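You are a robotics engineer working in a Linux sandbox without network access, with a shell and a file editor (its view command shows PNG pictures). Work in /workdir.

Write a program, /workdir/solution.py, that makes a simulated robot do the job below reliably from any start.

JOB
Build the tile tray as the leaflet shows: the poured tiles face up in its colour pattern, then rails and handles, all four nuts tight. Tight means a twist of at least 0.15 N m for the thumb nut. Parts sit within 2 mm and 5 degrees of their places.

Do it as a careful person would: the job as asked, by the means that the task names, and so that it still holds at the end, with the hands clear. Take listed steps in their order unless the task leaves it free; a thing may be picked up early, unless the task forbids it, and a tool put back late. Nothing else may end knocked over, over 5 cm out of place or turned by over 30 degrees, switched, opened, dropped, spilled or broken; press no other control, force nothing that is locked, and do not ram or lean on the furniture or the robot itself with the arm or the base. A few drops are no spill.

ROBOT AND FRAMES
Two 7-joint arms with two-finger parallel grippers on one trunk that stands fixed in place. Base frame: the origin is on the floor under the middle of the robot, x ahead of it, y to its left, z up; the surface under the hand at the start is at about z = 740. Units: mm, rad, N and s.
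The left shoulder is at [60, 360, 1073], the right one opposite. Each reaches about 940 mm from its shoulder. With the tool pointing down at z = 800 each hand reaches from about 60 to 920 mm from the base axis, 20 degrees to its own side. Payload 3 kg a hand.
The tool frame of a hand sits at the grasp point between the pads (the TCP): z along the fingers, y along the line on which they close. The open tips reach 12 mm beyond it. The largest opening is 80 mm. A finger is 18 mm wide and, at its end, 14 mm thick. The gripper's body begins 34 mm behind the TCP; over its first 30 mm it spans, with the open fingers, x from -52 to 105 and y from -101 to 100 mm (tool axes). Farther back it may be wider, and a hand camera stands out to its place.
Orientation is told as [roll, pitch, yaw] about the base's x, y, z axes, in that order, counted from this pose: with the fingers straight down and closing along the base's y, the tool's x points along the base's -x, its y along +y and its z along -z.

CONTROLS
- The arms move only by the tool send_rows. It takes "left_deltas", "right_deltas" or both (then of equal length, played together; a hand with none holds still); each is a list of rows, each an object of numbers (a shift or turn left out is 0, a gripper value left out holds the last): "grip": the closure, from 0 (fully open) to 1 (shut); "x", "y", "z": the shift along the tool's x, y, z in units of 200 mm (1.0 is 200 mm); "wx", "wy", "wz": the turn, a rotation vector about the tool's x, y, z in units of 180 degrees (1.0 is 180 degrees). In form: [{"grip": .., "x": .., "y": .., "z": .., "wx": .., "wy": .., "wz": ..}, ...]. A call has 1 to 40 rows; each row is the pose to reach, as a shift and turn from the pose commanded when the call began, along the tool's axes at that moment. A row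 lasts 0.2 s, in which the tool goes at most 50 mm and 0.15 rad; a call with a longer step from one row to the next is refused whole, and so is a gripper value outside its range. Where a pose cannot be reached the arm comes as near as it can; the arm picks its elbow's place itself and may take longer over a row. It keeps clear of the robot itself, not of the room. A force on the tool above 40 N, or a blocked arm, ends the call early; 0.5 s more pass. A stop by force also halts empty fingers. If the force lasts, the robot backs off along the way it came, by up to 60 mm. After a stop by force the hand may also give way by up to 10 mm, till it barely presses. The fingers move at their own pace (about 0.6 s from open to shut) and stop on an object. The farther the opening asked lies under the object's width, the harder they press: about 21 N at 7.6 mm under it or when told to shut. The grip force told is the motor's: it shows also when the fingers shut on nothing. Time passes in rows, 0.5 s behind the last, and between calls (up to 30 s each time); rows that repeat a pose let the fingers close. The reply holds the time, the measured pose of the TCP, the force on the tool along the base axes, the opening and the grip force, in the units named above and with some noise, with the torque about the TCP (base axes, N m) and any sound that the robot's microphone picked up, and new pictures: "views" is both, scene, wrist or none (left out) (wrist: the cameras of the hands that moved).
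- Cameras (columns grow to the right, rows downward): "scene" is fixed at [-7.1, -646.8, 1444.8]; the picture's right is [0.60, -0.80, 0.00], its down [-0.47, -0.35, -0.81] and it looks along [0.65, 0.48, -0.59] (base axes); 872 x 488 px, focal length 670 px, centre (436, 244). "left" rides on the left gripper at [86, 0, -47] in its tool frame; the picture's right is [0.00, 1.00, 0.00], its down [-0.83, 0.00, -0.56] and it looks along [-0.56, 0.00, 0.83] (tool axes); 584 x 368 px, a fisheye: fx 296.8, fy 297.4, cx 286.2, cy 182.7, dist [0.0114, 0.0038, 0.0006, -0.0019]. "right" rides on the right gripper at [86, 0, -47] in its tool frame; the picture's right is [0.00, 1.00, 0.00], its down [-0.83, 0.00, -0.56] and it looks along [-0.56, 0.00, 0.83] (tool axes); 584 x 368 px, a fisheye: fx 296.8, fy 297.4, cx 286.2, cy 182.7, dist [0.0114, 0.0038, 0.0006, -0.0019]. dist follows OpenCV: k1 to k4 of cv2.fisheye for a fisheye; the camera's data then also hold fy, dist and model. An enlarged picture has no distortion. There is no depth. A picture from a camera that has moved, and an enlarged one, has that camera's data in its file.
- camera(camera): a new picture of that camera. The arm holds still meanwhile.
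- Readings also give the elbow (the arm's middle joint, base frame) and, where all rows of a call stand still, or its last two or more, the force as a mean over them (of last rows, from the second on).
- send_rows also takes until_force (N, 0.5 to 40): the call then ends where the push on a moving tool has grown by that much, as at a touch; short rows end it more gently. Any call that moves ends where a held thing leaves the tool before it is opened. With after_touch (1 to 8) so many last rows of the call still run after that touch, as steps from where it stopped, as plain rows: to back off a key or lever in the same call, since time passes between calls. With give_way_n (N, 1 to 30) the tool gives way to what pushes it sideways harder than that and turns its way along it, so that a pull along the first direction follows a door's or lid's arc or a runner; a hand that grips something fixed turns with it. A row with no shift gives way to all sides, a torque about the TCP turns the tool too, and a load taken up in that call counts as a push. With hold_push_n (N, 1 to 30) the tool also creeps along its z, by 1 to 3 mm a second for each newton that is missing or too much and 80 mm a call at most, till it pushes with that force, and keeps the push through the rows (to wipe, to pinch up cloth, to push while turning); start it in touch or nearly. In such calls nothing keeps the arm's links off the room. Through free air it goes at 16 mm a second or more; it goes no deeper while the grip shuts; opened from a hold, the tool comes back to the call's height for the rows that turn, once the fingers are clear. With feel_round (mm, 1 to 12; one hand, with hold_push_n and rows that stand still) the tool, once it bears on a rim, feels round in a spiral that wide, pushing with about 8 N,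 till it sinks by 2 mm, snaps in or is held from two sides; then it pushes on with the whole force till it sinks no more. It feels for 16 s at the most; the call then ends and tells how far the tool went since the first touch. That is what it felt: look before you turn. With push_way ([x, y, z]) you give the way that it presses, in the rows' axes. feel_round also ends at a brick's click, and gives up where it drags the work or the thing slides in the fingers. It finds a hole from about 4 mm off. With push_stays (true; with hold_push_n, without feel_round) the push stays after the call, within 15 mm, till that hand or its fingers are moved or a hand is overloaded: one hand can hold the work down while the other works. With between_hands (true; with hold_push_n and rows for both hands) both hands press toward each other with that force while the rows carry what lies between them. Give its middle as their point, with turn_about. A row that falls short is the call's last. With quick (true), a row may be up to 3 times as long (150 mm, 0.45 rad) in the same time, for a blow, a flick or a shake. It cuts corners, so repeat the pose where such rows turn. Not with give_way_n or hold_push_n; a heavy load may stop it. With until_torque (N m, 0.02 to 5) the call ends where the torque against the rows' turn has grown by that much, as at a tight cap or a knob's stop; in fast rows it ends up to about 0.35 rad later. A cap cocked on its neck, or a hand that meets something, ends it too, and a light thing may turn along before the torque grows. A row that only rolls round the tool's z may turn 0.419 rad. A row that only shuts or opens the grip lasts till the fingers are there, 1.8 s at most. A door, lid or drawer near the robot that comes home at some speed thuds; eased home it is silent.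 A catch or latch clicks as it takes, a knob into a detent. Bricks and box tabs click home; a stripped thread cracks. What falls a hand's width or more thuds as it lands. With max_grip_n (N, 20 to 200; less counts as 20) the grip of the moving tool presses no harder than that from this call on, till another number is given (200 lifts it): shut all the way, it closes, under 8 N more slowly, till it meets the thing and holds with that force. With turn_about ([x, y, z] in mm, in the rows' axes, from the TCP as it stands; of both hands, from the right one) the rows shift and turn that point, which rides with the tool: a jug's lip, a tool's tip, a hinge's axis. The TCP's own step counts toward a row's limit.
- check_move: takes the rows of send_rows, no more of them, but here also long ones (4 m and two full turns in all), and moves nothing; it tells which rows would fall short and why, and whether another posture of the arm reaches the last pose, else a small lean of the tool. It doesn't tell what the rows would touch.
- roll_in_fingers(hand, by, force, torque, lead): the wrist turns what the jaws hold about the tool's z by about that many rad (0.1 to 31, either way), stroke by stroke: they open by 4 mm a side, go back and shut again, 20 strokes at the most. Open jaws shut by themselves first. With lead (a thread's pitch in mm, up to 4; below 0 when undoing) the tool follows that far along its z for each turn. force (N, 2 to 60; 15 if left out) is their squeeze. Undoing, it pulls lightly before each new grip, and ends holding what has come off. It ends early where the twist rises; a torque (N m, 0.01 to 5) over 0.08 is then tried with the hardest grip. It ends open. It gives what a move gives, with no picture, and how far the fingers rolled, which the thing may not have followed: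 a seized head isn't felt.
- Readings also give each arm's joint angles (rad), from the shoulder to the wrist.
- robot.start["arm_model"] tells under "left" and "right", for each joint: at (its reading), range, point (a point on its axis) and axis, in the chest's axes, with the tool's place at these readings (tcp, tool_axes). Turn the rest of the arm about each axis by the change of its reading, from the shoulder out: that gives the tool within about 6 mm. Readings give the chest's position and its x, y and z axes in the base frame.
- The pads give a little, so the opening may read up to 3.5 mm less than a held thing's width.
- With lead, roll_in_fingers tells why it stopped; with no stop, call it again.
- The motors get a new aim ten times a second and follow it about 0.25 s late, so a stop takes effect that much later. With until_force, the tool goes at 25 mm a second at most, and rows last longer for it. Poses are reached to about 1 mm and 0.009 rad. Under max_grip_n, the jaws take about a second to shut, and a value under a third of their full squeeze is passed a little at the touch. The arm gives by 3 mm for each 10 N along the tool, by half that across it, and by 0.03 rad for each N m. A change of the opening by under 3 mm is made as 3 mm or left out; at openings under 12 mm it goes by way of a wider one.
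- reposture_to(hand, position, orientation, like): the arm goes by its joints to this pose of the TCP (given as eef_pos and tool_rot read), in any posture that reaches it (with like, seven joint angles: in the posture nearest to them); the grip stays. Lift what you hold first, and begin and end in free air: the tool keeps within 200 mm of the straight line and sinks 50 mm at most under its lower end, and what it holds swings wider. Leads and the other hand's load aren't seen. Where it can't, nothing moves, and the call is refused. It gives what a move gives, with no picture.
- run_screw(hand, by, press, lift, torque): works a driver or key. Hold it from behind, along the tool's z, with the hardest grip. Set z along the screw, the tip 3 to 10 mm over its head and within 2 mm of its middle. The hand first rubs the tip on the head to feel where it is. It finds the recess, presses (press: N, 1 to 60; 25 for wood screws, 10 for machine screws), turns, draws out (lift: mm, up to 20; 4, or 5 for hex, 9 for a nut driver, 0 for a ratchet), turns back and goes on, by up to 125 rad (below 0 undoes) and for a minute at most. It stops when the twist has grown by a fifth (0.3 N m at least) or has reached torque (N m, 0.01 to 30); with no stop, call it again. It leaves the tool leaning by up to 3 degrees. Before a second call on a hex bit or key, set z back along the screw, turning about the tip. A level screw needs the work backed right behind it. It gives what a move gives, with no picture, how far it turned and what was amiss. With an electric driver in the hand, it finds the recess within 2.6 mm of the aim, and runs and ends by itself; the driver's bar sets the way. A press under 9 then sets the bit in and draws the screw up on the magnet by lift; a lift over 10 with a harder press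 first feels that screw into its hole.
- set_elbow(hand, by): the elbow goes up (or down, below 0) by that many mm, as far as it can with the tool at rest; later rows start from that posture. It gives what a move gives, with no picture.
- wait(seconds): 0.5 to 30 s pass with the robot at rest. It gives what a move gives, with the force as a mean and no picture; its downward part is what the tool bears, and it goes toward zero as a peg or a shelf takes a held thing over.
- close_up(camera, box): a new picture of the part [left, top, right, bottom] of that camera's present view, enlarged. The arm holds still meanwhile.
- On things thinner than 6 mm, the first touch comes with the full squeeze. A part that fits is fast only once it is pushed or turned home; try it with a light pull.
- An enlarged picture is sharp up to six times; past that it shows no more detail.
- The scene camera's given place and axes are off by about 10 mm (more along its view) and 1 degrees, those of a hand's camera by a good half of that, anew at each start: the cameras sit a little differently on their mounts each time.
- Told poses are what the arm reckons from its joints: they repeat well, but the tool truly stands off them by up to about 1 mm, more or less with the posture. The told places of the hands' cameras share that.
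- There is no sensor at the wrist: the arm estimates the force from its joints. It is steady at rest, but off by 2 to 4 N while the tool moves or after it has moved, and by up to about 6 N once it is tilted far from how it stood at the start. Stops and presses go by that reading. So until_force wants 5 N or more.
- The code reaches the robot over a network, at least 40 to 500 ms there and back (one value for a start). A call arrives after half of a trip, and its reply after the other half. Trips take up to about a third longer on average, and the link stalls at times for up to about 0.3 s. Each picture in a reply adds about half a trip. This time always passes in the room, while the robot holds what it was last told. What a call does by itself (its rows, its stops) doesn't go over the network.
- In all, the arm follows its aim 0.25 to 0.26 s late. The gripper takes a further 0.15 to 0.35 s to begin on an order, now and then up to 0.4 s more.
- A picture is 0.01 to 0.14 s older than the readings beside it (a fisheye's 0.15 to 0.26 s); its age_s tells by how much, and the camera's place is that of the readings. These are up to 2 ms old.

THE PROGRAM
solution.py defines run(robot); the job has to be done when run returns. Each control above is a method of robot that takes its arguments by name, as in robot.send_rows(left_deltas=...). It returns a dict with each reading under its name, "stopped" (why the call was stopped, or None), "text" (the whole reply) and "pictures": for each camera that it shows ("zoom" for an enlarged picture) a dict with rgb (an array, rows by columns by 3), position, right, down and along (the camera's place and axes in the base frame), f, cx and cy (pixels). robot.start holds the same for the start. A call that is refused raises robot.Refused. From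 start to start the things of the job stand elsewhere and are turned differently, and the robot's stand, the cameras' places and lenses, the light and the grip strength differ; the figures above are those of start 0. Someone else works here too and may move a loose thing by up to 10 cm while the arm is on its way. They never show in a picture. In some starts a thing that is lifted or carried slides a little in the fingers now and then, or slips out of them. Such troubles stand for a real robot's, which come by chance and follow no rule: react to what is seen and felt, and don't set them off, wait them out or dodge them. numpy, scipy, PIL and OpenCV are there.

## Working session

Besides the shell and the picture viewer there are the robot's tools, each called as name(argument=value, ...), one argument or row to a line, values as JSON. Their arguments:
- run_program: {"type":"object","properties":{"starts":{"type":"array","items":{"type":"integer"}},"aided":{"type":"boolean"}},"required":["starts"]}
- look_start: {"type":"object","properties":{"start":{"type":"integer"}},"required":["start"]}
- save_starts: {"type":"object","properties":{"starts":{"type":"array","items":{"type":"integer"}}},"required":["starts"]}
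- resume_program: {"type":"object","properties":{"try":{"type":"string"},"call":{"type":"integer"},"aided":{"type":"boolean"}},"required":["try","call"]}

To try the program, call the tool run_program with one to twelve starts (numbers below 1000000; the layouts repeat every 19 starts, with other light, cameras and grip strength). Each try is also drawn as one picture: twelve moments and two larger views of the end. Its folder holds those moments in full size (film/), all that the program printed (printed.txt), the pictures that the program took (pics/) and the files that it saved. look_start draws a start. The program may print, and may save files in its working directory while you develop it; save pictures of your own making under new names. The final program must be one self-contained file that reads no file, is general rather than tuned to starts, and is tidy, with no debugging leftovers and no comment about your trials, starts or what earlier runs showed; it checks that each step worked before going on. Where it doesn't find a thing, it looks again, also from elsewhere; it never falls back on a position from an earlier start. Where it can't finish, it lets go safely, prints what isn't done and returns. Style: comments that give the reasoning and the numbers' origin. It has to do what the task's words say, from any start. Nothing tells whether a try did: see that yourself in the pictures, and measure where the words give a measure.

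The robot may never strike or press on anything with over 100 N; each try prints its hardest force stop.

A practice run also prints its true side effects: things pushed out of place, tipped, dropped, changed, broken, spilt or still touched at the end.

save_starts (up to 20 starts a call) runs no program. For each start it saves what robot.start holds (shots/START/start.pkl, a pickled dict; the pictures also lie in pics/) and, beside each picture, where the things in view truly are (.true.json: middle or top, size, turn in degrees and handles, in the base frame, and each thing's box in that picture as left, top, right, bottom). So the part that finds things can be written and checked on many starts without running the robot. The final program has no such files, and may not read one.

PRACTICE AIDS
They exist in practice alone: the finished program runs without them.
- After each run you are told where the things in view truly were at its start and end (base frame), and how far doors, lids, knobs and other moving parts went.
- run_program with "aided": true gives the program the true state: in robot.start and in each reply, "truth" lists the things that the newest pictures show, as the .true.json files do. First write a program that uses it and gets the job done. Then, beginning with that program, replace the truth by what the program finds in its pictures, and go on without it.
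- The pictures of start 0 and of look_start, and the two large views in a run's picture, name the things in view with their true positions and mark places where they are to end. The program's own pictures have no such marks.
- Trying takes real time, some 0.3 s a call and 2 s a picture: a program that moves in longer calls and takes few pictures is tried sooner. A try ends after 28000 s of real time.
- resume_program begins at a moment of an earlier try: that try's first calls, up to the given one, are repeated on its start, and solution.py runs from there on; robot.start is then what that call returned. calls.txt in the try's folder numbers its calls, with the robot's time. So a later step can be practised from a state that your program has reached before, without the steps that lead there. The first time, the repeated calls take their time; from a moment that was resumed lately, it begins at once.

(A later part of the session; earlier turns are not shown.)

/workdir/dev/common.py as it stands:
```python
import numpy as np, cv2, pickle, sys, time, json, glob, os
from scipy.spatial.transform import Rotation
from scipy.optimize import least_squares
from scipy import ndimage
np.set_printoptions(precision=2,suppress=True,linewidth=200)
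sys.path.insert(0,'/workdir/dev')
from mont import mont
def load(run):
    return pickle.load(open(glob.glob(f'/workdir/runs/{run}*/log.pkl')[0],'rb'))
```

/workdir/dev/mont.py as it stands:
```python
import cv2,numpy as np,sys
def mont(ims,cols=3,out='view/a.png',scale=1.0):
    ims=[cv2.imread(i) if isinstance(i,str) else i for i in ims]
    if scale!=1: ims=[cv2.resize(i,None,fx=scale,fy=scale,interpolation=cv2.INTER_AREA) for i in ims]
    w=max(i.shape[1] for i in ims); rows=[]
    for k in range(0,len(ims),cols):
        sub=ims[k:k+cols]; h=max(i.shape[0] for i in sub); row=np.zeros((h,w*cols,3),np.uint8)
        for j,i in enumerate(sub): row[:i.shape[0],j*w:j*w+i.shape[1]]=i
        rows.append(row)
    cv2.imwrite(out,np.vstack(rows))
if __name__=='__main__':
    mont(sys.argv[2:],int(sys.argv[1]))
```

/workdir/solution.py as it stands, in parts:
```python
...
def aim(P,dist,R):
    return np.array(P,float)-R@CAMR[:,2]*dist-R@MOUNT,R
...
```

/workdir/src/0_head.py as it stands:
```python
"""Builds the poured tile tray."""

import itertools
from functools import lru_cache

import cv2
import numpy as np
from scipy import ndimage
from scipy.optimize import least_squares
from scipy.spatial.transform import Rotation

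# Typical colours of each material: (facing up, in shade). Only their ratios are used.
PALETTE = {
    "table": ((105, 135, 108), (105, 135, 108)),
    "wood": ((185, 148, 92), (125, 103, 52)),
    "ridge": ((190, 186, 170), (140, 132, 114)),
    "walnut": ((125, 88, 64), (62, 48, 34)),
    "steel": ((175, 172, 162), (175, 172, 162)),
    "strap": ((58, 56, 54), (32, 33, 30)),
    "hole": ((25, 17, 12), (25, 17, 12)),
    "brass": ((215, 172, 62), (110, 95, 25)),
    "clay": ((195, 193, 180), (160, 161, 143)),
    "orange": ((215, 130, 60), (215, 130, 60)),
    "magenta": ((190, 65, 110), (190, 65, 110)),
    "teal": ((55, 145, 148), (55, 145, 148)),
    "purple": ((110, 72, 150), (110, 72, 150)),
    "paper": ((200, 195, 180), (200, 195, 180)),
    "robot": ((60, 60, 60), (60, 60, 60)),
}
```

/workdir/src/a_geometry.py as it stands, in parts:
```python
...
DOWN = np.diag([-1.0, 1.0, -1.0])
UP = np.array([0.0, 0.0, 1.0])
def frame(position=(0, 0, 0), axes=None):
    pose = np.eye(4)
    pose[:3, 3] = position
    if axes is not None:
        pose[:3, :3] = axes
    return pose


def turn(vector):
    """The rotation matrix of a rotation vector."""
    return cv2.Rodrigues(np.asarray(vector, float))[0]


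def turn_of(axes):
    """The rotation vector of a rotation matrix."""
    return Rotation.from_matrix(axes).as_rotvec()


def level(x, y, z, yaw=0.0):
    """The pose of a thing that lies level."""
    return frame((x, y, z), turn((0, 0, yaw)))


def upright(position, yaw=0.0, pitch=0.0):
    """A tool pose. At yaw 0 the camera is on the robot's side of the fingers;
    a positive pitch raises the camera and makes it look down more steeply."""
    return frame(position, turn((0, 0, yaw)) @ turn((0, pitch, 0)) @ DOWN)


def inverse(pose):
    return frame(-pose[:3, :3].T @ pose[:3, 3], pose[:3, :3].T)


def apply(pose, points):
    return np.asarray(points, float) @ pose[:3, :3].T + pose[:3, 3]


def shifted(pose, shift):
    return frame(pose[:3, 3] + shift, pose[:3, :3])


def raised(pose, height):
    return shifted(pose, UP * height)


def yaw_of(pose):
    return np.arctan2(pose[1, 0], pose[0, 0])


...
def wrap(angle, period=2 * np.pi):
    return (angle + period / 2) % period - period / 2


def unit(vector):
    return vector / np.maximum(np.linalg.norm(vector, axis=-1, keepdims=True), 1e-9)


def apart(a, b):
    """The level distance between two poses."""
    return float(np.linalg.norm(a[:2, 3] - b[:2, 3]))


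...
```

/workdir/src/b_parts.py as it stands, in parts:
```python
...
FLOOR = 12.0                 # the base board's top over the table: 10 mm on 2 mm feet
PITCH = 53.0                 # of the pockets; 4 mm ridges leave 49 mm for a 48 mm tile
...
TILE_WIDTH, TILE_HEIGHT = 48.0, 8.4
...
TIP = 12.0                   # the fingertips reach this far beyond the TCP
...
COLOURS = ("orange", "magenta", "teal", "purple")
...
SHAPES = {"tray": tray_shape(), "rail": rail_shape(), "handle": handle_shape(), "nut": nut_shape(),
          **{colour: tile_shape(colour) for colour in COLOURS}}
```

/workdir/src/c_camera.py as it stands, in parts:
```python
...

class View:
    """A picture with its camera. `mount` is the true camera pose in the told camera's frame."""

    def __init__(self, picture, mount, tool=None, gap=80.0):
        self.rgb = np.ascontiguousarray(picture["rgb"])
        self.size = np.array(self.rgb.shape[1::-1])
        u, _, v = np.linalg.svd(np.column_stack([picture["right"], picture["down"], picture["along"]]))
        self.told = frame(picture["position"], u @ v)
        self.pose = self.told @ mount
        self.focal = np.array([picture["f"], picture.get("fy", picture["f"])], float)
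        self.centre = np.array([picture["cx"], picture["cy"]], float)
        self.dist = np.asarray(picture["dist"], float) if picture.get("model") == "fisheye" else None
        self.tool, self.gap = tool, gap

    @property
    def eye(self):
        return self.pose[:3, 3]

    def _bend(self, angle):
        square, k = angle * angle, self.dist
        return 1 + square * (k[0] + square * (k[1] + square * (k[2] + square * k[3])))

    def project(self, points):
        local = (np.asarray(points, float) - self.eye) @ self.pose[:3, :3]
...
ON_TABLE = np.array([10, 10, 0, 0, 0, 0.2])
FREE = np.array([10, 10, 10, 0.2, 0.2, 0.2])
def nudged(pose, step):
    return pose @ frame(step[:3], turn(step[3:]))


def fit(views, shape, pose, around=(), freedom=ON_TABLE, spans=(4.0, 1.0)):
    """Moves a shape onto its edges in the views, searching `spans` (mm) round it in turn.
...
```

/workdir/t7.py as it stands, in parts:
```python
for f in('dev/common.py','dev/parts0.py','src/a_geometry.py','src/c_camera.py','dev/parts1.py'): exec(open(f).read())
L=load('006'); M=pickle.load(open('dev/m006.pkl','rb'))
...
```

```bash
cd /workdir && python3 - <<'E'
s=open('src/c_camera.py').read()
old=s[s.index('class View:'):s.index('    @property\n    def eye')]
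new='''class View:
    """A hand camera's picture, with the tool's pose and opening at that moment."""

    def __init__(self, picture, tool, mount, gap):
        self.rgb = np.ascontiguousarray(picture["rgb"])
        self.size = np.array(self.rgb.shape[1::-1])
        self.focal = np.array([picture["f"], picture.get("fy", picture["f"])], float)
        self.centre = np.array([picture["cx"], picture["cy"]], float)
        self.dist = np.asarray(picture["dist"], float) if picture.get("model") == "fisheye" else None
        self.tool, self.gap = tool, gap
        self.pose = tool @ mount

'''
open('src/c_camera.py','w').write(s.replace(old,new))
E
cat > src/e_arm.py <<'E'


# ----------------------------------------------------------------------------
# The arms
# ----------------------------------------------------------------------------

# The hand camera in the tool's frame as the robot's description gives it.
MOUNT = frame((86, 0, -47), np.array([[0, 1, 0], [-0.8268, 0, -0.5624], [-0.5624, 0, 0.8268]]).T)
OPEN = 80.0


class Stopped(Exception):
    """A move that should have been free met something."""


class Arm:
    def __init__(self, robot, readings, name):
        self.robot, self.readings, self.name = robot, readings, name
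        self.side = 1 if name == "left" else -1
        self.shoulder = np.array([60.0, 360.0 * self.side, 1073.0])
        self.mount = MOUNT
        self.lens = View(robot.start["pictures"][name], np.eye(4), MOUNT, OPEN)

    def call(self, control, **arguments):
        reply = getattr(self.robot, control)(**arguments)
        self.readings.update(reply)
        return reply

    @property
    def pose(self):
        axes = Rotation.from_euler("xyz", self.readings[self.name + "_tool_rot"]).as_matrix() @ DOWN
        return frame(self.readings[self.name + "_eef_pos"], axes)

    @property
    def gap(self):
        return float(self.readings[self.name + "_finger_gap"])

    def yaw_middle(self, position):
        """The yaw that puts the last joint in the middle of its range."""
        return np.arctan2(*(position - self.shoulder)[1::-1]) - self.side * np.pi / 4

    def coordinates(self, pose):
        """Position, lean (a level rotation vector) and yaw, counted as the last joint turns:
        a straight line in these never takes that joint through its stop."""
        axis = np.cross(-UP, pose[:3, 2])
        lean = unit(axis) * np.arctan2(np.linalg.norm(axis), -pose[2, 2])
        middle = self.yaw_middle(pose[:3, 3])
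        yaw = middle + wrap(yaw_of(turn(-lean) @ pose[:3, :3] @ DOWN) - middle)
        return np.array([*pose[:3, 3], *lean[:2], yaw])

    @staticmethod
    def pose_at(coordinates):
        return frame(coordinates[:3], turn((*coordinates[3:5], 0)) @ turn((0, 0, coordinates[5])) @ DOWN)

    def path(self, stations, step):
        """Poses from here through the stations, at most `step` mm and 0.14 rad apart."""
        poses, here = [], self.coordinates(self.pose)
        for station in stations:
            there = self.coordinates(station)
            change = there - here
            count = max(np.linalg.norm(change[:3]) / step, np.linalg.norm(change[3:]) / 0.14, 1)
            poses += [self.pose_at(here + change * share) for share in np.linspace(0, 1, int(np.ceil(count)) + 1)[1:]]
            here = there
        return poses

    def rows(self, poses, gap=None):
        """Rows count from the last commanded pose; reckoned from the measured one they
        also take out what the arm fell short by."""
        back, rows = inverse(self.pose), []
        for pose in poses:
            step = back @ pose
            values = [*step[:3, 3] / 200, *turn_of(step[:3, :3]) / np.pi]
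            rows.append(dict(zip(("x", "y", "z", "wx", "wy", "wz"), map(float, values))))
            if gap is not None:
                rows[-1]["grip"] = float(np.clip(1 - gap / OPEN, 0, 1))
        return rows

    def move(self, *stations, step=45.0, gap=None, rest=0, **options):
        """Goes through the stations; returns why it was stopped early, or None."""
        poses = self.path(stations, step)
        poses += poses[-1:] * rest
        for first in range(0, len(poses), 40):
            reply = self.call("send_rows", **{self.name + "_deltas": self.rows(poses[first:first + 40], gap)}, **options)
            if reply["stopped"]:
                return reply["stopped"]
        return None

    def set_gap(self, gap, **options):
        row = {"grip": float(np.clip(1 - gap / OPEN, 0, 1))}
        self.call("send_rows", **{self.name + "_deltas": [row]}, **options)

    def view(self, picture):
        return View(picture, self.pose, self.mount, self.gap)

    def look(self):
        return self.view(self.call("camera", camera=self.name)["pictures"][self.name])

    def zoom(self, points):
        """An enlarged picture that shows these points."""
        self.lens.pose = self.pose @ self.mount
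        pixels = self.lens.project(points)
        low, high = np.maximum(pixels.min(0) - 4, 0), np.minimum(pixels.max(0) + 4, self.lens.size)
        box = [int(value) for value in (*low, *high)]
        return self.view(self.call("close_up", camera=self.name, box=box)["pictures"]["zoom"])

    def aimed(self, point, distance, yaw, pitch):
        """The tool pose whose camera looks at a point from a distance."""
        tool = upright((0, 0, 0), yaw, pitch)
        camera = tool @ self.mount
        return shifted(tool, point - camera[:3, 2] * distance - camera[:3, 3])
E
cat > dev/rec.py <<'E'

import time as _time, pickle as _pickle
np.set_printoptions(precision=2,suppress=True,linewidth=200)
class Rec:
    """logs all calls"""
    def __init__(s,robot):
        s.robot=robot; s.start=robot.start; s.Refused=robot.Refused; s.log=[('start',{},robot.start)]; s.n=0
        s.f=open('trace.txt','w')
    def __getattr__(s,name):
        def call(**kw):
            t=_time.time(); r=getattr(s.robot,name)(**kw); s.n+=1
            s.log.append((name,kw,r))
            short={k:(len(v) if k.endswith('deltas') else v) for k,v in kw.items()}
            h='left' if 'left' in str(short) else 'right'
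            print(s.n,name,short,'real %.1f'%(_time.time()-t),'t',r.get('time_s'),*[r.get(h+k) for k in('_eef_pos','_tool_rot','_ft_force','_wrist_torque','_finger_gap','_grip_force')],r.get('stopped'),file=s.f,flush=True)
            if name not in('send_rows','camera','close_up') or r.get('stopped') or 'sound' in r.get('text','').lower(): print('    TEXT',' | '.join(l for l in r.get('text','').split('\n') if not l.startswith(('left_','right_','chest','time_s','left joints','right joints'))),file=s.f,flush=True)
            return r
        return call
    def note(s,*a): print('##',*a,file=s.f,flush=True)
    def save(s): _pickle.dump(s.log,open('log.pkl','wb'))
E
cat > dev/x4.py <<'E'

def corners(pose,l,w,h=0):
    return apply(pose,[[a*l/2,b*w/2,z] for a in(-1,1) for b in(-1,1) for z in(0,h)])
def handeye(tools,seen,T0):
    def res(x):
        M=nudged(MOUNT,x[:6]); T=nudged(T0,[x[6],x[7],x[8],0,0,x[9]]); out=[]
        for a,b in zip(tools,seen):
            E=inverse(T)@a@M@b; out.append([*E[:3,3]/0.3,*turn_of(E[:3,:3])/0.0015])
        return np.concatenate([np.ravel(out),[x[8]/1]])
    r=least_squares(res,np.zeros(10),x_scale=[1,1,1,.01,.01,.01,1,1,1,.01])
    return nudged(MOUNT,r.x[:6]),nudged(T0,[*r.x[6:9],0,0,r.x[9]]),r
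def calibrate(rec,arm,T):
    tools,seen=[],[]
    P=T[:3,3]+[0,0,12]; az=np.arctan2(*(P-arm.shoulder)[1::-1])
    for yaw,pitch,d in((az-0.9,0.0,270),(az,0.35,300),(az+0.9,0.1,270)):
        arm.move(arm.aimed(P,d,yaw,pitch),rest=1)
        v=arm.zoom(corners(T,258,204,40))
        p,_=fit([v],SHAPES['tray'],T,freedom=ON_TABLE,spans=(12,5))
        p,s=fit([v],SHAPES['tray'],p,freedom=FREE,spans=(5,2,1,1))
        tools.append(v.tool); seen.append(inverse(v.pose)@p); rec.note('cal',s,p[:3,3])
    arm.mount,T,r=handeye(tools,seen,T)
    rec.note('mount',r.x[:3],r.x[3:6]*1000,T[:3,3],np.sqrt((r.fun**2).mean()))
    return T
def settle(rec,arm,goal,n=3):
    for i in range(n):
        e=inverse(goal)@arm.pose
        rec.note('err',e[:3,3],turn_of(e[:3,:3])*1000)
        arm.move(goal)
    e=inverse(goal)@arm.pose
    rec.note('err',e[:3,3],turn_of(e[:3,:3])*1000)
def run(robot):
    rec=Rec(robot)
    try: go(rec)
    finally: rec.save()
def go(rec):
    R=dict(rec.start); L=Arm(rec,R,'left'); Rr=Arm(rec,R,'right')
    Rr.move(upright((450,-420,1050)))
    T=calibrate(rec,L,level(552,18,740,np.radians(-92)))
    # a tile
    tile=level(527,243,740,np.radians(-2))
    L.move(upright((527,243,830),0,0),rest=1)
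    v=L.zoom(corners(tile,110,110))
    best=max((fit([v],SHAPES[c],tile,spans=(5,2,1))+(c,) for c in COLOURS),key=lambda b:b[1])
    tile,c=best[0],best[2]; rec.note('tile',best[1:],tile[:3,3],np.degrees(yaw_of(tile)))
    g=upright(tile[:3,3]+[0,0,TILE_HEIGHT-4+TIP],yaw_of(tile))
    L.move(raised(g,12),gap=62); settle(rec,L,raised(g,12),2)
    L.move(g,step=6); settle(rec,L,g,1)
    L.set_gap(0); held=inverse(L.pose)@tile
    L.move(raised(g,60),step=20,rest=1)
    v=L.zoom(corners(L.pose@held,70,70,8))
    p,s=fit([v],SHAPES[c],L.pose@held,freedom=np.array([5,1,1,.02,.05,.03]),spans=(3,1,1)); rec.note('held',s,held[:3,3],(inverse(L.pose)@p)[:3,3],turn_of((inverse(L.pose@held)@p)[:3,:3])*1000); held=inverse(L.pose)@p
    for k,(px,py) in enumerate([(-1.5,1)]):
        slot=level(px*PITCH,py*PITCH,FLOOR,0)
        goal=T@slot@inverse(held)
        L.move(raised(goal,50),raised(goal,14),rest=1)
        for it in range(3):
            v=L.zoom(corners(T@slot,130,130,20))
            p,s=fit([v],SHAPES[c],L.pose@held,around=[(SHAPES['tray'],T)],freedom=np.array([5,1,1,.02,.05,.03]),spans=(2,1))
            T2,s2=fit([v],SHAPES['tray'],T,around=[(SHAPES[c],p)],spans=(2,1))
            e=inverse(T2@slot)@p
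            rec.note('over',s,s2,'held',(inverse(L.pose)@p)[:3,3],'tray',T2[:3,3],np.degrees(yaw_of(T2)),'e',e[:3,3],turn_of(e[:3,:3])*1000)
            held=inverse(L.pose)@p; T=T2
            goal=T@slot@inverse(held); goal=upright(goal[:3,3],yaw_of(goal[:3,:3]@DOWN))
            L.move(raised(goal,14 if it<2 else 4.8),step=5,rest=1)
        v=L.zoom(corners(T@slot,130,130,20))
        L.set_gap(56)
        L.move(raised(goal,40),rest=1)
        v=L.zoom(corners(T@slot,130,130,20))
        p,s=fit([v],SHAPES[c],T@slot,around=[(SHAPES['tray'],T)],freedom=np.array([5,5,3,.1,.1,.1]),spans=(2,1))
        e=inverse(T@slot)@p; rec.note('placed',s,e[:3,3],turn_of(e[:3,:3])*1000)
    # move the tray by an end rail
    g=T@upright((-118.7,0,FLOOR+7+TIP),np.pi/2)
    if abs(L.coordinates(g)[5]-L.yaw_middle(g[:3,3]))>1.8: g=g@frame(axes=turn((0,0,np.pi)))
    L.move(raised(g,50),gap=34); L.move(raised(g,10)); L.move(g,step=5,until_force=6)
    L.set_gap(0); L.look()
    L.move(shifted(L.pose,[70,0,0]),step=8,rest=2); L.look()
    L.set_gap(34); L.move(raised(L.pose,60))
    T=shifted(T,[70,0,0])
    L.move(L.aimed(T[:3,3],300,0,0.3),rest=1); v=L.zoom(corners(T,300,250))
    T2,s=fit([v],SHAPES['tray'],T,spans=(15,8,3,1)); rec.note('moved',s,T2[:3,3]-T[:3,3],np.degrees(yaw_of(T2)-yaw_of(T)))
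    L.move(upright((450,420,1050)))
    Rr.move(upright((520,-280,1000),0,0.3),rest=1); Rr.look()
E
cat src/0_head.py src/a_geometry.py src/b_parts.py src/c_camera.py src/e_arm.py dev/rec.py dev/x4.py > solution.py && python3 -c "import solution"
```

```text
(no output)
```

run_program(
  starts=[13],
)

```text
start 13: the program ran to its end; ended at 54 s after 42 calls; force stops 0; side effects: none; picture: runs/008_start13/film.png
truly, at the start (base frame, mm): tray base middle [552.0, 18.0, 760.0], turned -92.0 degrees; poured tile middle [527.0, 243.0, 744.0], turned -2.0 degrees; poured tile middle [386.0, 541.0, 744.0], turned -159.0 degrees; poured tile middle [417.0, 282.0, 744.0], turned 81.0 degrees; poured tile middle [604.0, 274.0, 744.0], turned -115.0 degrees; poured tile middle [536.0, 448.0, 744.0], turned -157.0 degrees; poured tile middle [372.0, 446.0, 744.0], turned -79.0 degrees; poured tile middle [387.0, 46.0, 744.0], turned 57.0 degrees; poured tile middle [595.0, 359.0, 744.0], turned 164.0 degrees; poured tile middle [651.0, 516.0, 744.0], turned 179.0 degrees; poured tile middle [381.0, 186.0, 744.0], turned 177.0 degrees; poured tile middle [441.0, 437.0, 744.0], turned 88.0 degrees; poured tile middle [814.0, 380.0, 744.0], turned 124.0 degrees; side rail middle [606.0, -410.0, 748.0], turned 162.0 degrees; tray handle middle [518.0, -261.0, 758.0], turned -81.0 degrees; side rail middle [487.0, -212.0, 748.0], turned 0.0 degrees
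truly, at the end (base frame, mm): tray base middle [618.0, 16.0, 760.0], turned -93.0 degrees; poured tile middle [526.0, 242.0, 744.0], turned -1.0 degrees; poured tile middle [417.0, 282.0, 744.0], turned 81.0 degrees; poured tile middle [604.0, 274.0, 744.0], turned -115.0 degrees; poured tile middle [536.0, 448.0, 744.0], turned -157.0 degrees; poured tile middle [387.0, 46.0, 744.0], turned 57.0 degrees; poured tile middle [595.0, 359.0, 744.0], turned 164.0 degrees; poured tile middle [651.0, 516.0, 744.0], turned 179.0 degrees; poured tile middle [381.0, 186.0, 744.0], turned 177.0 degrees; poured tile middle [441.0, 437.0, 744.0], turned 88.0 degrees; poured tile middle [814.0, 380.0, 744.0], turned 124.0 degrees; side rail middle [606.0, -410.0, 748.0], turned 162.0 degrees; tray handle middle [518.0, -261.0, 758.0], turned -81.0 degrees; side rail middle [487.0, -212.0, 748.0], turned 0.0 degrees; tray handle middle [623.0, -325.0, 758.0], turned -90.0 degrees; thumb nut middle [375.0, -298.0, 748.0], turned -99.0 degrees
```

```bash
cd /workdir && cut -c1-260 runs/008_start13/trace.txt; ls runs/008_start13/pics
```

```text
1 send_rows {'right_deltas': 6} real 1.1 t 1.8 [449.7, -420.4, 1049.6] [0.003, -0.003, 0.002] [1.6, 2.0, -1.0] [-0.16, 0.14, 0.17] 79.9 0.0 None
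2 send_rows {'left_deltas': 12} real 1.4 t 4.9 [548.2, 83.7, 927.6] [-0.004, 0.004, -1.51] [0.6, -1.7, 0.1] [0.34, -0.3, 0.16] 79.9 0.0 None
3 close_up {'camera': 'left', 'box': [149, 25, 451, 299]} real 1.0 t None None None None None None None None
## cal 0.8779828905898244 [556.77  18.34 733.35]
4 send_rows {'left_deltas': 8} real 1.2 t 7.7 [544.1, 23.0, 969.6] [0.002, 0.343, -0.602] [0.7, -1.8, 0.5] [0.39, -0.16, -0.08] 79.9 0.1 None
5 close_up {'camera': 'left', 'box': [119, 15, 448, 324]} real 1.0 t None None None None None None None None
## cal 0.9268156424581006 [552.16  22.6  733.93]
6 send_rows {'left_deltas': 8} real 1.1 t 10.5 [506.0, 4.2, 934.3] [-0.002, 0.105, 0.292] [0.3, -2.0, 0.7] [0.3, -0.12, 0.16] 79.9 0.0 None
7 close_up {'camera': 'left', 'box': [130, 26, 472, 306]} real 1.1 t None None None None None None None None
## cal 0.9369684842421211 [549.17  21.58 733.46]
## mount [-5.97  2.24 -4.75] [-6.47  3.82  1.11] [551.92  17.21 739.6 ] 0.733322252916353
8 send_rows {'left_deltas': 7} real 1.5 t 13.1 [527.7, 243.8, 830.5] [0.002, -0.005, -0.002] [-0.2, -2.6, 0.8] [0.64, -0.23, 0.07] 79.9 0.1 None
9 close_up {'camera': 'left', 'box': [183, 62, 410, 238]} real 1.0 t None None None None None None None None
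## tile (0.9466292134831461, 'orange') [527.84 242.74 740.  ] -2.1724955442384766
10 send_rows {'left_deltas': 2} real 0.7 t 14.5 [527.9, 241.9, 768.7] [0.004, 0.002, -0.038] [-0.6, -2.5, 1.0] [0.33, -0.3, 0.23] 61.9 0.0 None
## err [-0.1  -0.83 -0.3 ] [-4.    2.    0.09]
11 send_rows {'left_deltas': 1} real 0.4 t 15.4 [528.5, 243.1, 768.5] [0.004, 0.002, -0.038] [-0.3, -2.7, 1.7] [0.35, -0.2, 0.11] 61.9 0.1 None
## err [-0.65  0.39 -0.1 ] [-4.    2.    0.09]
12 send_rows {'left_deltas': 1} real 0.4 t 16.4 [527.9, 242.8, 768.3] [-0.009, 0.002, -0.037] [1.3, -2.9, 1.6] [0.55, -0.15, 0.09] 61.9 0.0 None
## err [-0.06  0.07  0.1 ] [ 9.    2.   -0.93]
13 send_rows {'left_deltas': 2} real 0.8 t 17.5 [527.8, 242.6, 756.1] [-0.002, -0.005, -0.038] [0.5, -1.8, 1.0] [0.24, -0.23, 0.19] 61.9 0.2 None
## err [ 0.03 -0.14  0.3 ] [ 2.   -5.    0.09]
14 send_rows {'left_deltas': 1} real 0.5 t 18.4 [527.6, 242.6, 757.2] [0.003, 0.002, -0.038] [0.8, -1.4, 1.4] [0.18, -0.17, 0.18] 61.9 0.1 None
## err [ 0.23 -0.14 -0.8 ] [-3.    2.    0.09]
15 send_rows {'left_deltas': 1} real 1.3 t 20.2 [527.6, 242.7, 757.0] [0.003, 0.002, -0.038] [0.8, -1.3, 1.4] [0.18, -0.16, 0.18] 46.6 42.7 None
16 send_rows {'left_deltas': 4} real 1.3 t 21.6 [527.4, 242.8, 815.9] [0.004, -0.003, -0.039] [-0.5, -1.7, 0.4] [0.27, -0.42, -0.19] 22.1 0.1 stopped in row 4 (left hand): the held thing left the tool; the commanded pose is now the measured one
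    TEXT stopped in row 4 (left hand): the held thing left the tool; the commanded pose is now the measured one
17 close_up {'camera': 'left', 'box': [177, 189, 429, 334]} real 1.1 t None None None None None None None None
## held 0.0 [-0.27 -0.01 17.  ] [-2.66  0.02 17.08] [-0.12 -7.01 -1.1 ]
18 send_rows {'left_deltas': 14} real 2.0 t 25.4 [608.2, 96.5, 782.9] [0.005, 0.009, -1.614] [0.8, -2.9, 1.6] [0.43, -0.09, 0.07] 0.0 33.3 None
19 close_up {'camera': 'left', 'box': [65, 94, 531, 353]} real 0.9 t None None None None None None None None
## over 0.04964539007092199 0.6757075471698113 held [-10.24   2.14  18.32] tray [552.14  17.13 739.6 ] -92.42924873480922 e [ 7.91  1.87 12.9 ] [  0.05 -75.44 -41.94]
20 send_rows {'left_deltas': 3} real 0.7 t 27.1 [606.6, 103.6, 784.6] [-0.005, 0.0, -1.571] [1.0, -2.6, 0.3] [0.49, -0.06, 0.04] 0.0 32.9 None
21 close_up {'camera': 'left', 'box': [85, 102, 529, 354]} real 1.0 t None None None None None None None None
## over 0.09448818897637795 0.6899879372738239 held [-14.27   3.38  19.24] tray [552.1  17.2 739.6] -92.40353128767751 e [ 5.01  1.71 13.74] [ -11.02 -147.25   -7.12]
22 send_rows {'left_deltas': 2} real 0.7 t 28.6 [604.5, 105.6, 786.8] [0.007, -0.002, -1.562] [1.4, -2.6, 1.2] [0.42, -0.12, -0.18] 0.0 33.9 None
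23 close_up {'camera': 'left', 'box': [95, 104, 526, 350]} real 0.9 t None None None None None None None None
## over 0.08823529411764706 0.6929510155316607 held [-16.17   4.67  19.89] tray [552.09  17.03 739.6 ] -92.38571811573257 e [ 4.78  1.3  15.37] [   1.58 -192.52    1.35]
24 send_rows {'left_deltas': 3} real 0.7 t 30.3 [602.7, 106.5, 779.0] [-0.005, 0.0, -1.562] [1.0, -2.5, 1.8] [0.51, -0.04, 0.02] 0.0 33.2 None
25 close_up {'camera': 'left', 'box': [89, 115, 543, 363]} real 0.9 t None None None None None None None None
26 send_rows {'left_deltas': 1} real 1.0 t 32.1 [602.7, 106.4, 779.1] [-0.005, 0.0, -1.562] [0.9, -2.6, 1.9] [0.51, -0.04, 0.02] 56.2 0.1 None
27 send_rows {'left_deltas': 2} real 0.7 t 33.2 [603.9, 106.3, 814.0] [0.0, 0.005, -1.562] [0.7, -2.0, 0.3] [0.7, -0.27, -0.06] 56.2 0.1 None
28 close_up {'camera': 'left', 'box': [137, 83, 486, 316]} real 0.9 t None None None None None None None None
## placed 0.8902439024390244 [ 1.52 -0.37 -5.47] [-4.41  1.88  1.63]
29 send_rows {'left_deltas': 11} real 1.5 t 36.5 [557.4, 135.6, 819.8] [-0.005, -0.003, -0.04] [0.5, -2.7, 0.4] [0.47, -0.26, -0.03] 34.2 0.0 None
30 send_rows {'left_deltas': 1} real 0.5 t 37.4 [556.8, 135.5, 781.7] [0.002, 0.004, -0.044] [1.8, -1.8, 1.3] [0.43, -0.11, -0.02] 34.2 0.1 None
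31 send_rows {'left_deltas': 3, 'until_force': 6} real 1.1 t 38.7 [556.5, 135.7, 769.5] [0.002, 0.004, -0.044] [0.5, -0.4, 1.5] [-0.04, -0.13, 0.1] 34.2 0.0 None
32 send_rows {'left_deltas': 1} real 1.2 t 40.0 [557.1, 136.1, 771.3] [-0.007, -0.005, -0.042] [-0.5, 0.1, 3.6] [0.34, -0.49, 0.16] 18.7 42.9 None
33 camera {'camera': 'left'} real 1.0 t None None None None None None None None
34 send_rows {'left_deltas': 11} real 3.5 t 43.2 [625.5, 134.9, 771.1] [0.0, 0.002, -0.053] [-3.5, -2.7, 5.2] [0.23, 0.09, -0.46] 18.7 42.8 None
35 camera {'camera': 'left'} real 1.3 t None None None None None None None None
36 send_rows {'left_deltas': 1} real 1.3 t 45.3 [625.5, 135.0, 771.0] [-0.002, 0.002, -0.054] [-0.2, -1.5, 0.7] [0.13, -0.06, -0.09] 33.8 0.1 None
37 send_rows {'left_deltas': 2} real 0.8 t 46.4 [626.6, 135.5, 829.9] [-0.002, 0.002, -0.046] [-0.4, -0.5, 1.1] [0.34, -0.17, -0.08] 33.8 0.1 None
38 send_rows {'left_deltas': 5} real 1.0 t 48.1 [600.2, 22.0, 950.5] [0.003, 0.297, 0.006] [1.1, -1.0, 0.7] [0.18, -0.19, 0.1] 33.8 0.1 None
39 close_up {'camera': 'left', 'box': [138, 53, 440, 286]} real 0.8 t None None None None None None None None
## moved 0.9 [-3.58 -1.79  0.  ] -0.8276056743615412
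40 send_rows {'left_deltas': 10} real 1.2 t 51.3 [449.3, 420.5, 1048.7] [-0.007, -0.005, -0.002] [-0.3, -2.8, 1.3] [0.47, -0.38, -0.01] 33.8 0.1 None
41 send_rows {'right_deltas': 5} real 1.0 t 53.1 [519.5, -279.6, 1000.5] [0.0, 0.295, 0.002] [1.2, 1.9, 1.3] [-0.13, 0.08, 0.19] 79.9 0.1 None
42 camera {'camera': 'right'} real 0.9 t None None None None None None None None
000_left.json
000_left.png
000_right.json
000_right.png
000_scene.json
000_scene.png
003_zoom.json
003_zoom.png
006_zoom.json
006_zoom.png
009_zoom.json
009_zoom.png
011_zoom.json
011_zoom.png
021_zoom.json
021_zoom.png
023_zoom.json
023_zoom.png
026_zoom.json
026_zoom.png
028_zoom.json
028_zoom.png
030_zoom.json
030_zoom.png
034_zoom.json
034_zoom.png
040_left.json
040_left.png
043_left.json
043_left.png
047_zoom.json
047_zoom.png
051_right.json
051_right.png
```

```bash
cd /workdir && ls runs/008_start13/film; cat runs/008_start13/calls.txt | sed -n 12,20p | cut -c1-200; python3 - <<'E'
import sys; sys.path.insert(0,'dev')
from common import *
log=load('008')
print(log[16][2]['text'])
D=np.diag([-1,1,-1.])
def pose(r,h):
    T=np.eye(4); T[:3,3]=r[h+'_eef_pos']; T[:3,:3]=Rotation.from_euler('xyz',r[h+'_tool_rot']).as_matrix()@D; return T
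C=pose(log[0][2],'left')
for i,(n,kw,r) in enumerate(log):
    if 'left_deltas' in kw:
        w=kw['left_deltas'][-1]; S=np.eye(4); S[:3,3]=[w.get(k,0)*200 for k in 'xyz']; S[:3,:3]=Rotation.from_rotvec([w.get(k,0)*np.pi for k in('wx','wy','wz')]).as_matrix()
        C0=C; C=C@S; M=pose(r,'left')
        print(i,'cmd step',C[:3,3]-C0[:3,3],Rotation.from_matrix(C[:3,:3]@C0[:3,:3].T).as_rotvec()*1000,'  err',M[:3,3]-C[:3,3],Rotation.from_matrix(M[:3,:3]@C[:3,:3].T).as_rotvec()*1000)
        if r['stopped']: C=M
E
python3 dev/mont.py 2 runs/008_start13/pics/011_zoom.png runs/008_start13/pics/021_zoom.png runs/008_start13/pics/040_left.png runs/008_start13/pics/030_zoom.png
```

```text
00_0s.png
01_5s.png
02_10s.png
03_16s.png
04_22s.png
05_27s.png
06_32s.png
07_37s.png
08_43s.png
09_48s.png
10_53s.png
11_54s.png
12 16.4 s send_rows
13 17.5 s send_rows
14 18.4 s send_rows
15 20.2 s send_rows
16 21.6 s send_rows
17 21.8 s close_up
18 25.4 s send_rows
19 25.6 s close_up
20 27.1 s send_rows
time_s: 21.6
left_eef_pos: [527.4, 242.8, 815.9]
left_tool_rot: [0.004, -0.003, -0.039]
left_ft_force: [-0.5, -1.7, 0.4]
left_wrist_torque: [0.27, -0.42, -0.19]
left_finger_gap: 22.1
left_grip_force: 0.1
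left_joint angles: [0.258, 0.309, -0.012, 2.454, -0.002, 0.377, 0.211]
left_elbow: [229.1, 315.9, 1349.0]
right_eef_pos: [450.0, -420.1, 1050.0]
right_tool_rot: [0.0, 0.0, 0.0]
right_ft_force: [1.0, 1.7, 1.0]
right_wrist_torque: [-0.07, 0.08, 0.15]
right_finger_gap: 79.9
right_grip_force: 0.1
right_joint angles: [-0.03, -0.449, -0.119, 2.583, -0.061, 1.005, -0.105]
right_elbow: [-2.8, -368.0, 1393.0]
left joints allow a turn about the tool's z of: [4.538, -2.618]
chest position: [0.2, 0.1, 1073.1]
chest axes: [[1.0, 0.0, 0.0], [0.0, 1.0, 0.0], [0.0, 0.0, 1.0]]
stopped in row 4 (left hand): the held thing left the tool; the commanded pose is now the measured one
2 cmd step [  48.49 -198.88  -81.57] [    6.13     0.1  -1507.43]   err [ 0.21 -0.02 -0.73] [ 3.75  6.24 -2.54]
4 cmd step [ -3.51 -60.55  41.82] [307.99 175.94 893.86]   err [-0.39 -0.17 -0.55] [ 1.31 -0.58  2.23]
6 cmd step [-38.05 -18.78 -35.62] [ -40.75 -246.7   890.82]   err [-0.44 -0.18 -0.23] [-2.03  3.64  1.87]
8 cmd step [  21.83  238.97 -103.74] [  18.18 -103.4  -291.98]   err [-0.56  0.44 -0.29] [-0.04 -1.37 -0.12]
10 cmd step [  0.05  -1.06 -62.1 ] [ -1.95   5.04 -35.92]   err [-0.41 -0.39  0.01] [ 4.03  0.48 -0.21]
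11 cmd step [-0.06  0.83 -0.3 ] [-4.07 -1.85  0.09]   err [ 0.25 -0.03  0.11] [ 8.11  2.33 -0.3 ]
12 cmd step [-0.66 -0.37 -0.1 ] [-4.07 -1.85  0.09]   err [0.31 0.04 0.01] [-0.81  4.67  0.61]
13 cmd step [ -0.01  -0.06 -11.9 ] [ 8.92 -2.34 -0.89]   err [ 0.22 -0.11 -0.29] [-3.   -0.25  0.51]
14 cmd step [0.04 0.13 0.3 ] [2.19 4.92 0.1 ]   err [-0.01 -0.24  0.51] [0.07 1.63 0.43]
15 cmd step [0. 0. 0.] [0. 0. 0.]   err [-0.01 -0.14  0.31] [0.07 1.63 0.43]
16 cmd step [ 0.14  0.04 59.4 ] [-3.07 -1.88  0.08]   err [-0.35 -0.08 -0.19] [ 3.95 -1.52 -0.65]
18 cmd step [  80.92 -145.93  -33.2 ] [    9.15     9.76 -1573.77]   err [-0.12 -0.37  0.2 ] [-0.09 -1.88 -1.22]
20 cmd step [-1.99  6.48  1.81] [-8.81  5.18 42.07]   err [0.27 0.25 0.08] [-0.09  3.12 -0.26]
22 cmd step [-1.94  2.09  2.07] [-0.   -5.    8.44]   err [0.11 0.16 0.22] [-2.03 -3.89  0.3 ]
24 cmd step [-1.25  0.76 -7.87] [ 1.94  7.02 -0.59]   err [-0.44  0.3   0.28] [-2.07  1.11  0.89]
26 cmd step [0. 0. 0.] [0. 0. 0.]   err [-0.44  0.2   0.38] [-2.07  1.11  0.89]
27 cmd step [ 0.54 -0.13 35.03] [ 0.04 -5.   -0.6 ]   err [0.21 0.22 0.26] [2.93 1.15 1.48]
29 cmd step [-46.84  29.42   6.46] [  -5.71    0.63 1520.36]   err [ 0.55  0.1  -0.41] [-2.19 -1.64  3.11]
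30 cmd step [ -0.44   0.12 -39.19] [ 5.12  2.78 -1.63]   err [ 0.38 -0.11  0.69] [-0.02  2.27  0.75]
31 cmd step [  0.25   0.13 -11.1 ] [-2.18 -3.91  2.36]   err [-0.17 -0.04 -0.42] [ 2.16  6.18 -1.61]
32 cmd step [0. 0. 0.] [0. 0. 0.]   err [0.43 0.36 1.38] [-7.22 -2.43  0.36]
34 cmd step [70.   -0.02 -0.17] [ 0.  0. -0.]   err [-1.17 -0.82  1.35] [  0.09   4.27 -10.61]
36 cmd step [0. 0. 0.] [0. 0. 0.]   err [-1.17 -0.72  1.25] [ -1.9    4.36 -11.61]
37 cmd step [-0.26 -0.12 60.  ] [-0.  0.  0.]   err [ 0.19 -0.1   0.15] [-1.92  4.36 -3.61]
38 cmd step [ -26.84 -113.97  120.1 ] [  7.56 297.84  45.97]   err [0.64 0.37 0.65] [0.95 1.36 1.51]
40 cmd step [-149.73  398.32   98.92] [  -2.53 -297.01   -5.23]   err [-0.53  0.55 -0.07] [-6.06 -3.62 -0.51]
```

View /workdir/view/a.png

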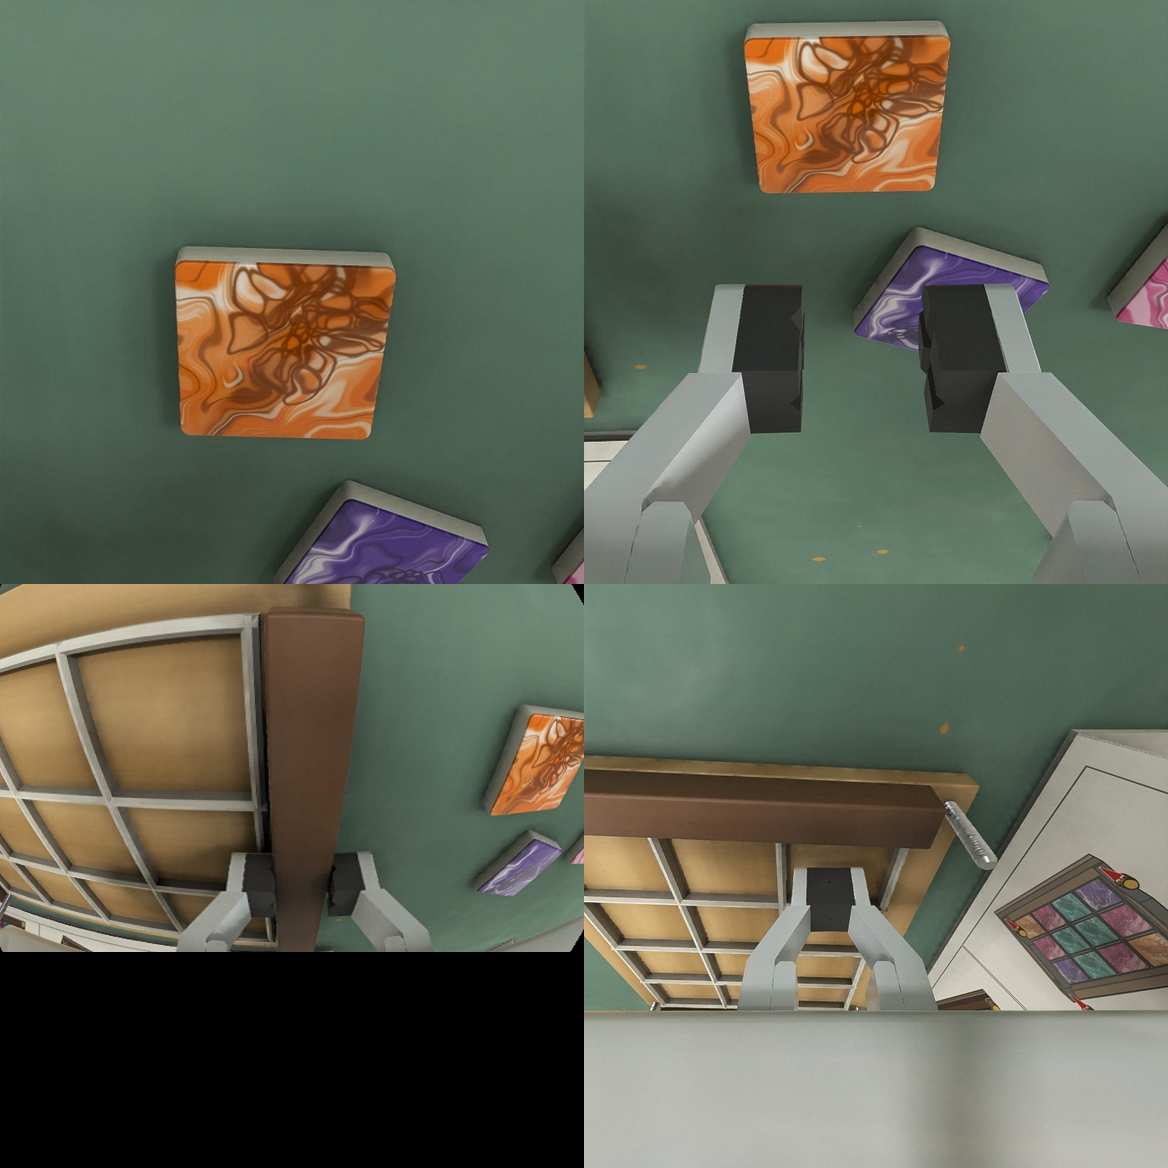

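```bash
cd /workdir && python3 - <<'E'
s=open('src/e_arm.py').read()
s=s.replace('''        self.mount = MOUNT
''','''        self.mount = MOUNT
        self.aim = self.pose  # the commanded pose, which rows count from
''')
s=s.replace("poses, here = [], self.coordinates(self.pose)","poses, here = [], self.coordinates(self.aim)")
s=s.replace('''        """Rows count from the last commanded pose; reckoned from the measured one they
        also take out what the arm fell short by."""
        back, rows = inverse(self.pose), []''','''        back, rows = inverse(self.aim), []''')
s=s.replace('''            if reply["stopped"]:
                return reply["stopped"]
''','''            self.aim = poses[first:first + 40][-1]
            if reply["stopped"]:
                self.aim = self.pose
                return reply["stopped"]
''')
open('src/e_arm.py','w').write(s)
x=open('dev/x4.py').read()
open('dev/xcal.py','w').write(x[:x.index('def go(rec)')])
E
cat > dev/x5.py <<'E'
HELD=np.array([5,1,1,.02,.05,.03])
def err(rec,arm,tag):
    rec.note(tag,arm.pose[:3,3]-arm.aim[:3,3],turn_of(arm.pose[:3,:3]@arm.aim[:3,:3].T)*1000)
def go(rec):
    R=dict(rec.start); L=Arm(rec,R,'left'); Rr=Arm(rec,R,'right')
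    Rr.move(upright((450,-420,1050)))
    T=calibrate(rec,L,level(552,18,740,np.radians(-92)))
    L.move(upright((527,243,830),0,0),rest=1)
    for d in(0.02,0.02,0.05,0.05,0.1,0.1,0.2,0.2,0.3,0.3,0.5,0.5):
        L.move(shifted(L.aim,[d,0,0])); err(rec,L,'tiny %.2f'%d)
    tile=level(527,243,740,np.radians(-2))
    def pick(tile,depth,force=None):
        L.move(upright((*tile[:2,3],830),0,0),rest=1,gap=62)
        v=L.zoom(corners(tile,110,110))
        tile,s=fit([v],SHAPES['orange'],tile,spans=(10,4,2,1))
        rec.note('tile',s,tile[:3,3],np.degrees(yaw_of(tile)))
        g=upright(tile[:3,3]+[0,0,TILE_HEIGHT-depth+TIP],yaw_of(tile))
        L.move(raised(g,12),g,step=30); err(rec,L,'at tile')
        L.set_gap(0,**({'max_grip_n':force} if force else {})); held=inverse(L.pose)@tile
        st=L.move(raised(g,30),step=15,rest=3)
        if st: return tile,None,g
        v=L.zoom(corners(L.pose@held,70,70,8))
        p,s=fit([v],SHAPES['orange'],L.pose@held,freedom=HELD,spans=(3,1,1)); rec.note('held',depth,s,held[:3,3],(inverse(L.pose)@p)[:3,3],turn_of((inverse(L.pose@held)@p)[:3,:3])*1000)
        return tile,inverse(L.pose)@p,g
    for depth in(6,5,4,3):
        tile,held,g=pick(tile,depth)
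        if held is not None:
            st=L.move(shifted(g,[-60,0,30]),shifted(g,[0,0,30]),rest=1)
            if not st:
                v=L.zoom(corners(L.pose@held,70,70,8))
                p,s=fit([v],SHAPES['orange'],L.pose@held,freedom=HELD,spans=(3,1,1)); rec.note('held after',s,(inverse(L.pose)@p)[:3,3],turn_of((inverse(L.pose@held)@p)[:3,:3])*1000)
                L.move(raised(g,1),step=15)
            else: tile=shifted(tile,[*(L.pose[:2,3]-g[:2,3]),0])
        L.set_gap(62)
    for k in range(2):
        tile,held,g=pick(tile,4.5)
        if held is not None: break
    c='orange'
    if held is not None:
        slot=level(-1.5*PITCH,PITCH,FLOOR,0)
        goal=T@slot@inverse(held)
        L.move(raised(L.aim,30),raised(goal,50),raised(goal,9),rest=1)
        for it in range(2):
            v=L.zoom(corners(T@slot,130,130,20))
            p,s=fit([v],SHAPES[c],L.pose@held,around=[(SHAPES['tray'],T)],freedom=HELD,spans=(2,1))
            T2,s2=fit([v],SHAPES['tray'],T,around=[(SHAPES[c],p)],spans=(2,1))
            e=inverse(T2@slot)@p
            rec.note('over',s,s2,'held',(inverse(L.pose)@p)[:3,3],'tray',T2[:3,3],np.degrees(yaw_of(T2)),'e',e[:3,3],turn_of(e[:3,:3])*1000)
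            held=inverse(L.pose)@p; T=T2
            goal=T@slot@inverse(held); goal=upright(goal[:3,3],yaw_of(goal[:3,:3]@DOWN))
            if it==0: L.move(raised(goal,4.5),step=5,rest=1)
        L.set_gap(56)
        L.move(raised(goal,60),rest=1)
        v=L.zoom(corners(T@slot,130,130,20))
        p,s=fit([v],SHAPES[c],T@slot,around=[(SHAPES['tray'],T)],freedom=np.array([5,5,3,.1,.1,.1]),spans=(2,1))
        e=inverse(T@slot)@p; rec.note('placed',s,e[:3,3],turn_of(e[:3,:3])*1000)
    L.move(upright((450,420,1050)))
    T=calibrate(rec,Rr,T)
    Rr.move(upright((520,-280,1000),0,0.3),rest=1); Rr.look()
E
cat src/0_head.py src/a_geometry.py src/b_parts.py src/c_camera.py src/e_arm.py dev/rec.py dev/xcal.py dev/x5.py > solution.py && python3 -c "import solution"
```

```text
(no output)
```

run_program(
  starts=[13,32],
)

```text
start 13: the program ran to its end; ended at 99 s after 78 calls; force stops 0; side effects: none; picture: runs/009_start13/film.png
truly, at the start (base frame, mm): tray base middle [552.0, 18.0, 760.0], turned -92.0 degrees; poured tile middle [527.0, 243.0, 744.0], turned -2.0 degrees; poured tile middle [386.0, 541.0, 744.0], turned -159.0 degrees; poured tile middle [417.0, 282.0, 744.0], turned 81.0 degrees; poured tile middle [604.0, 274.0, 744.0], turned -115.0 degrees; poured tile middle [536.0, 448.0, 744.0], turned -157.0 degrees; poured tile middle [372.0, 446.0, 744.0], turned -79.0 degrees; poured tile middle [387.0, 46.0, 744.0], turned 57.0 degrees; poured tile middle [595.0, 359.0, 744.0], turned 164.0 degrees; poured tile middle [651.0, 516.0, 744.0], turned 179.0 degrees; poured tile middle [381.0, 186.0, 744.0], turned 177.0 degrees; poured tile middle [441.0, 437.0, 744.0], turned 88.0 degrees; poured tile middle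 [814.0, 380.0, 744.0], turned 124.0 degrees; side rail middle [606.0, -410.0, 748.0], turned 162.0 degrees; tray handle middle [518.0, -261.0, 758.0], turned -81.0 degrees; side rail middle [487.0, -212.0, 748.0], turned 0.0 degrees
truly, at the end (base frame, mm): tray base middle [552.0, 18.0, 760.0], turned -92.0 degrees; poured tile middle [608.0, 96.0, 756.0], turned -92.0 degrees; poured tile middle [386.0, 541.0, 744.0], turned -159.0 degrees; poured tile middle [417.0, 282.0, 744.0], turned 81.0 degrees; poured tile middle [604.0, 274.0, 744.0], turned -115.0 degrees; poured tile middle [536.0, 448.0, 744.0], turned -157.0 degrees; poured tile middle [372.0, 446.0, 744.0], turned -79.0 degrees; poured tile middle [387.0, 46.0, 744.0], turned 57.0 degrees; poured tile middle [595.0, 359.0, 744.0], turned 164.0 degrees; poured tile middle [651.0, 516.0, 744.0], turned 179.0 degrees; poured tile middle [381.0, 186.0, 744.0], turned 177.0 degrees; poured tile middle [441.0, 437.0, 744.0], turned 88.0 degrees; poured tile middle [814.0, 380.0, 744.0], turned 124.0 degrees; side rail middle [606.0, -410.0, 748.0], turned 162.0 degrees; tray handle middle [518.0, -261.0, 758.0], turned -81.0 degrees; side rail middle [487.0, -212.0, 748.0], turned 0.0 degrees

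start 32: the program ran to its end; ended at 90 s after 78 calls; force stops 0; side effects: none; picture: runs/009_start32/film.png
truly, at the start (base frame, mm): tray base middle [552.0, 18.0, 760.0], turned -92.0 degrees; poured tile middle [527.0, 243.0, 744.0], turned -2.0 degrees; poured tile middle [386.0, 541.0, 744.0], turned -159.0 degrees; poured tile middle [417.0, 282.0, 744.0], turned 81.0 degrees; poured tile middle [604.0, 273.0, 744.0], turned -115.0 degrees; poured tile middle [536.0, 448.0, 744.0], turned -158.0 degrees; poured tile middle [373.0, 446.0, 744.0], turned -79.0 degrees; poured tile middle [387.0, 46.0, 744.0], turned 57.0 degrees; poured tile middle [596.0, 359.0, 744.0], turned 164.0 degrees; poured tile middle [652.0, 516.0, 744.0], turned 179.0 degrees; poured tile middle [381.0, 186.0, 744.0], turned 177.0 degrees; poured tile middle [441.0, 436.0, 744.0], turned 88.0 degrees; poured tile middle [814.0, 379.0, 744.0], turned 124.0 degrees; side rail middle [606.0, -410.0, 748.0], turned 162.0 degrees; tray handle middle [518.0, -262.0, 758.0], turned -81.0 degrees; side rail middle [487.0, -212.0, 748.0], turned 0.0 degrees
truly, at the end (base frame, mm): tray base middle [552.0, 18.0, 760.0], turned -92.0 degrees; poured tile middle [608.0, 96.0, 756.0], turned -93.0 degrees; poured tile middle [386.0, 541.0, 744.0], turned -159.0 degrees; poured tile middle [417.0, 282.0, 744.0], turned 81.0 degrees; poured tile middle [604.0, 273.0, 744.0], turned -115.0 degrees; poured tile middle [536.0, 448.0, 744.0], turned -158.0 degrees; poured tile middle [373.0, 446.0, 744.0], turned -79.0 degrees; poured tile middle [387.0, 46.0, 744.0], turned 57.0 degrees; poured tile middle [596.0, 359.0, 744.0], turned 164.0 degrees; poured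 tile middle [652.0, 516.0, 744.0], turned 179.0 degrees; poured tile middle [381.0, 186.0, 744.0], turned 177.0 degrees; poured tile middle [441.0, 436.0, 744.0], turned 88.0 degrees; poured tile middle [814.0, 379.0, 744.0], turned 124.0 degrees; side rail middle [606.0, -410.0, 748.0], turned 162.0 degrees; tray handle middle [518.0, -262.0, 758.0], turned -81.0 degrees; side rail middle [487.0, -212.0, 748.0], turned 0.0 degrees
```

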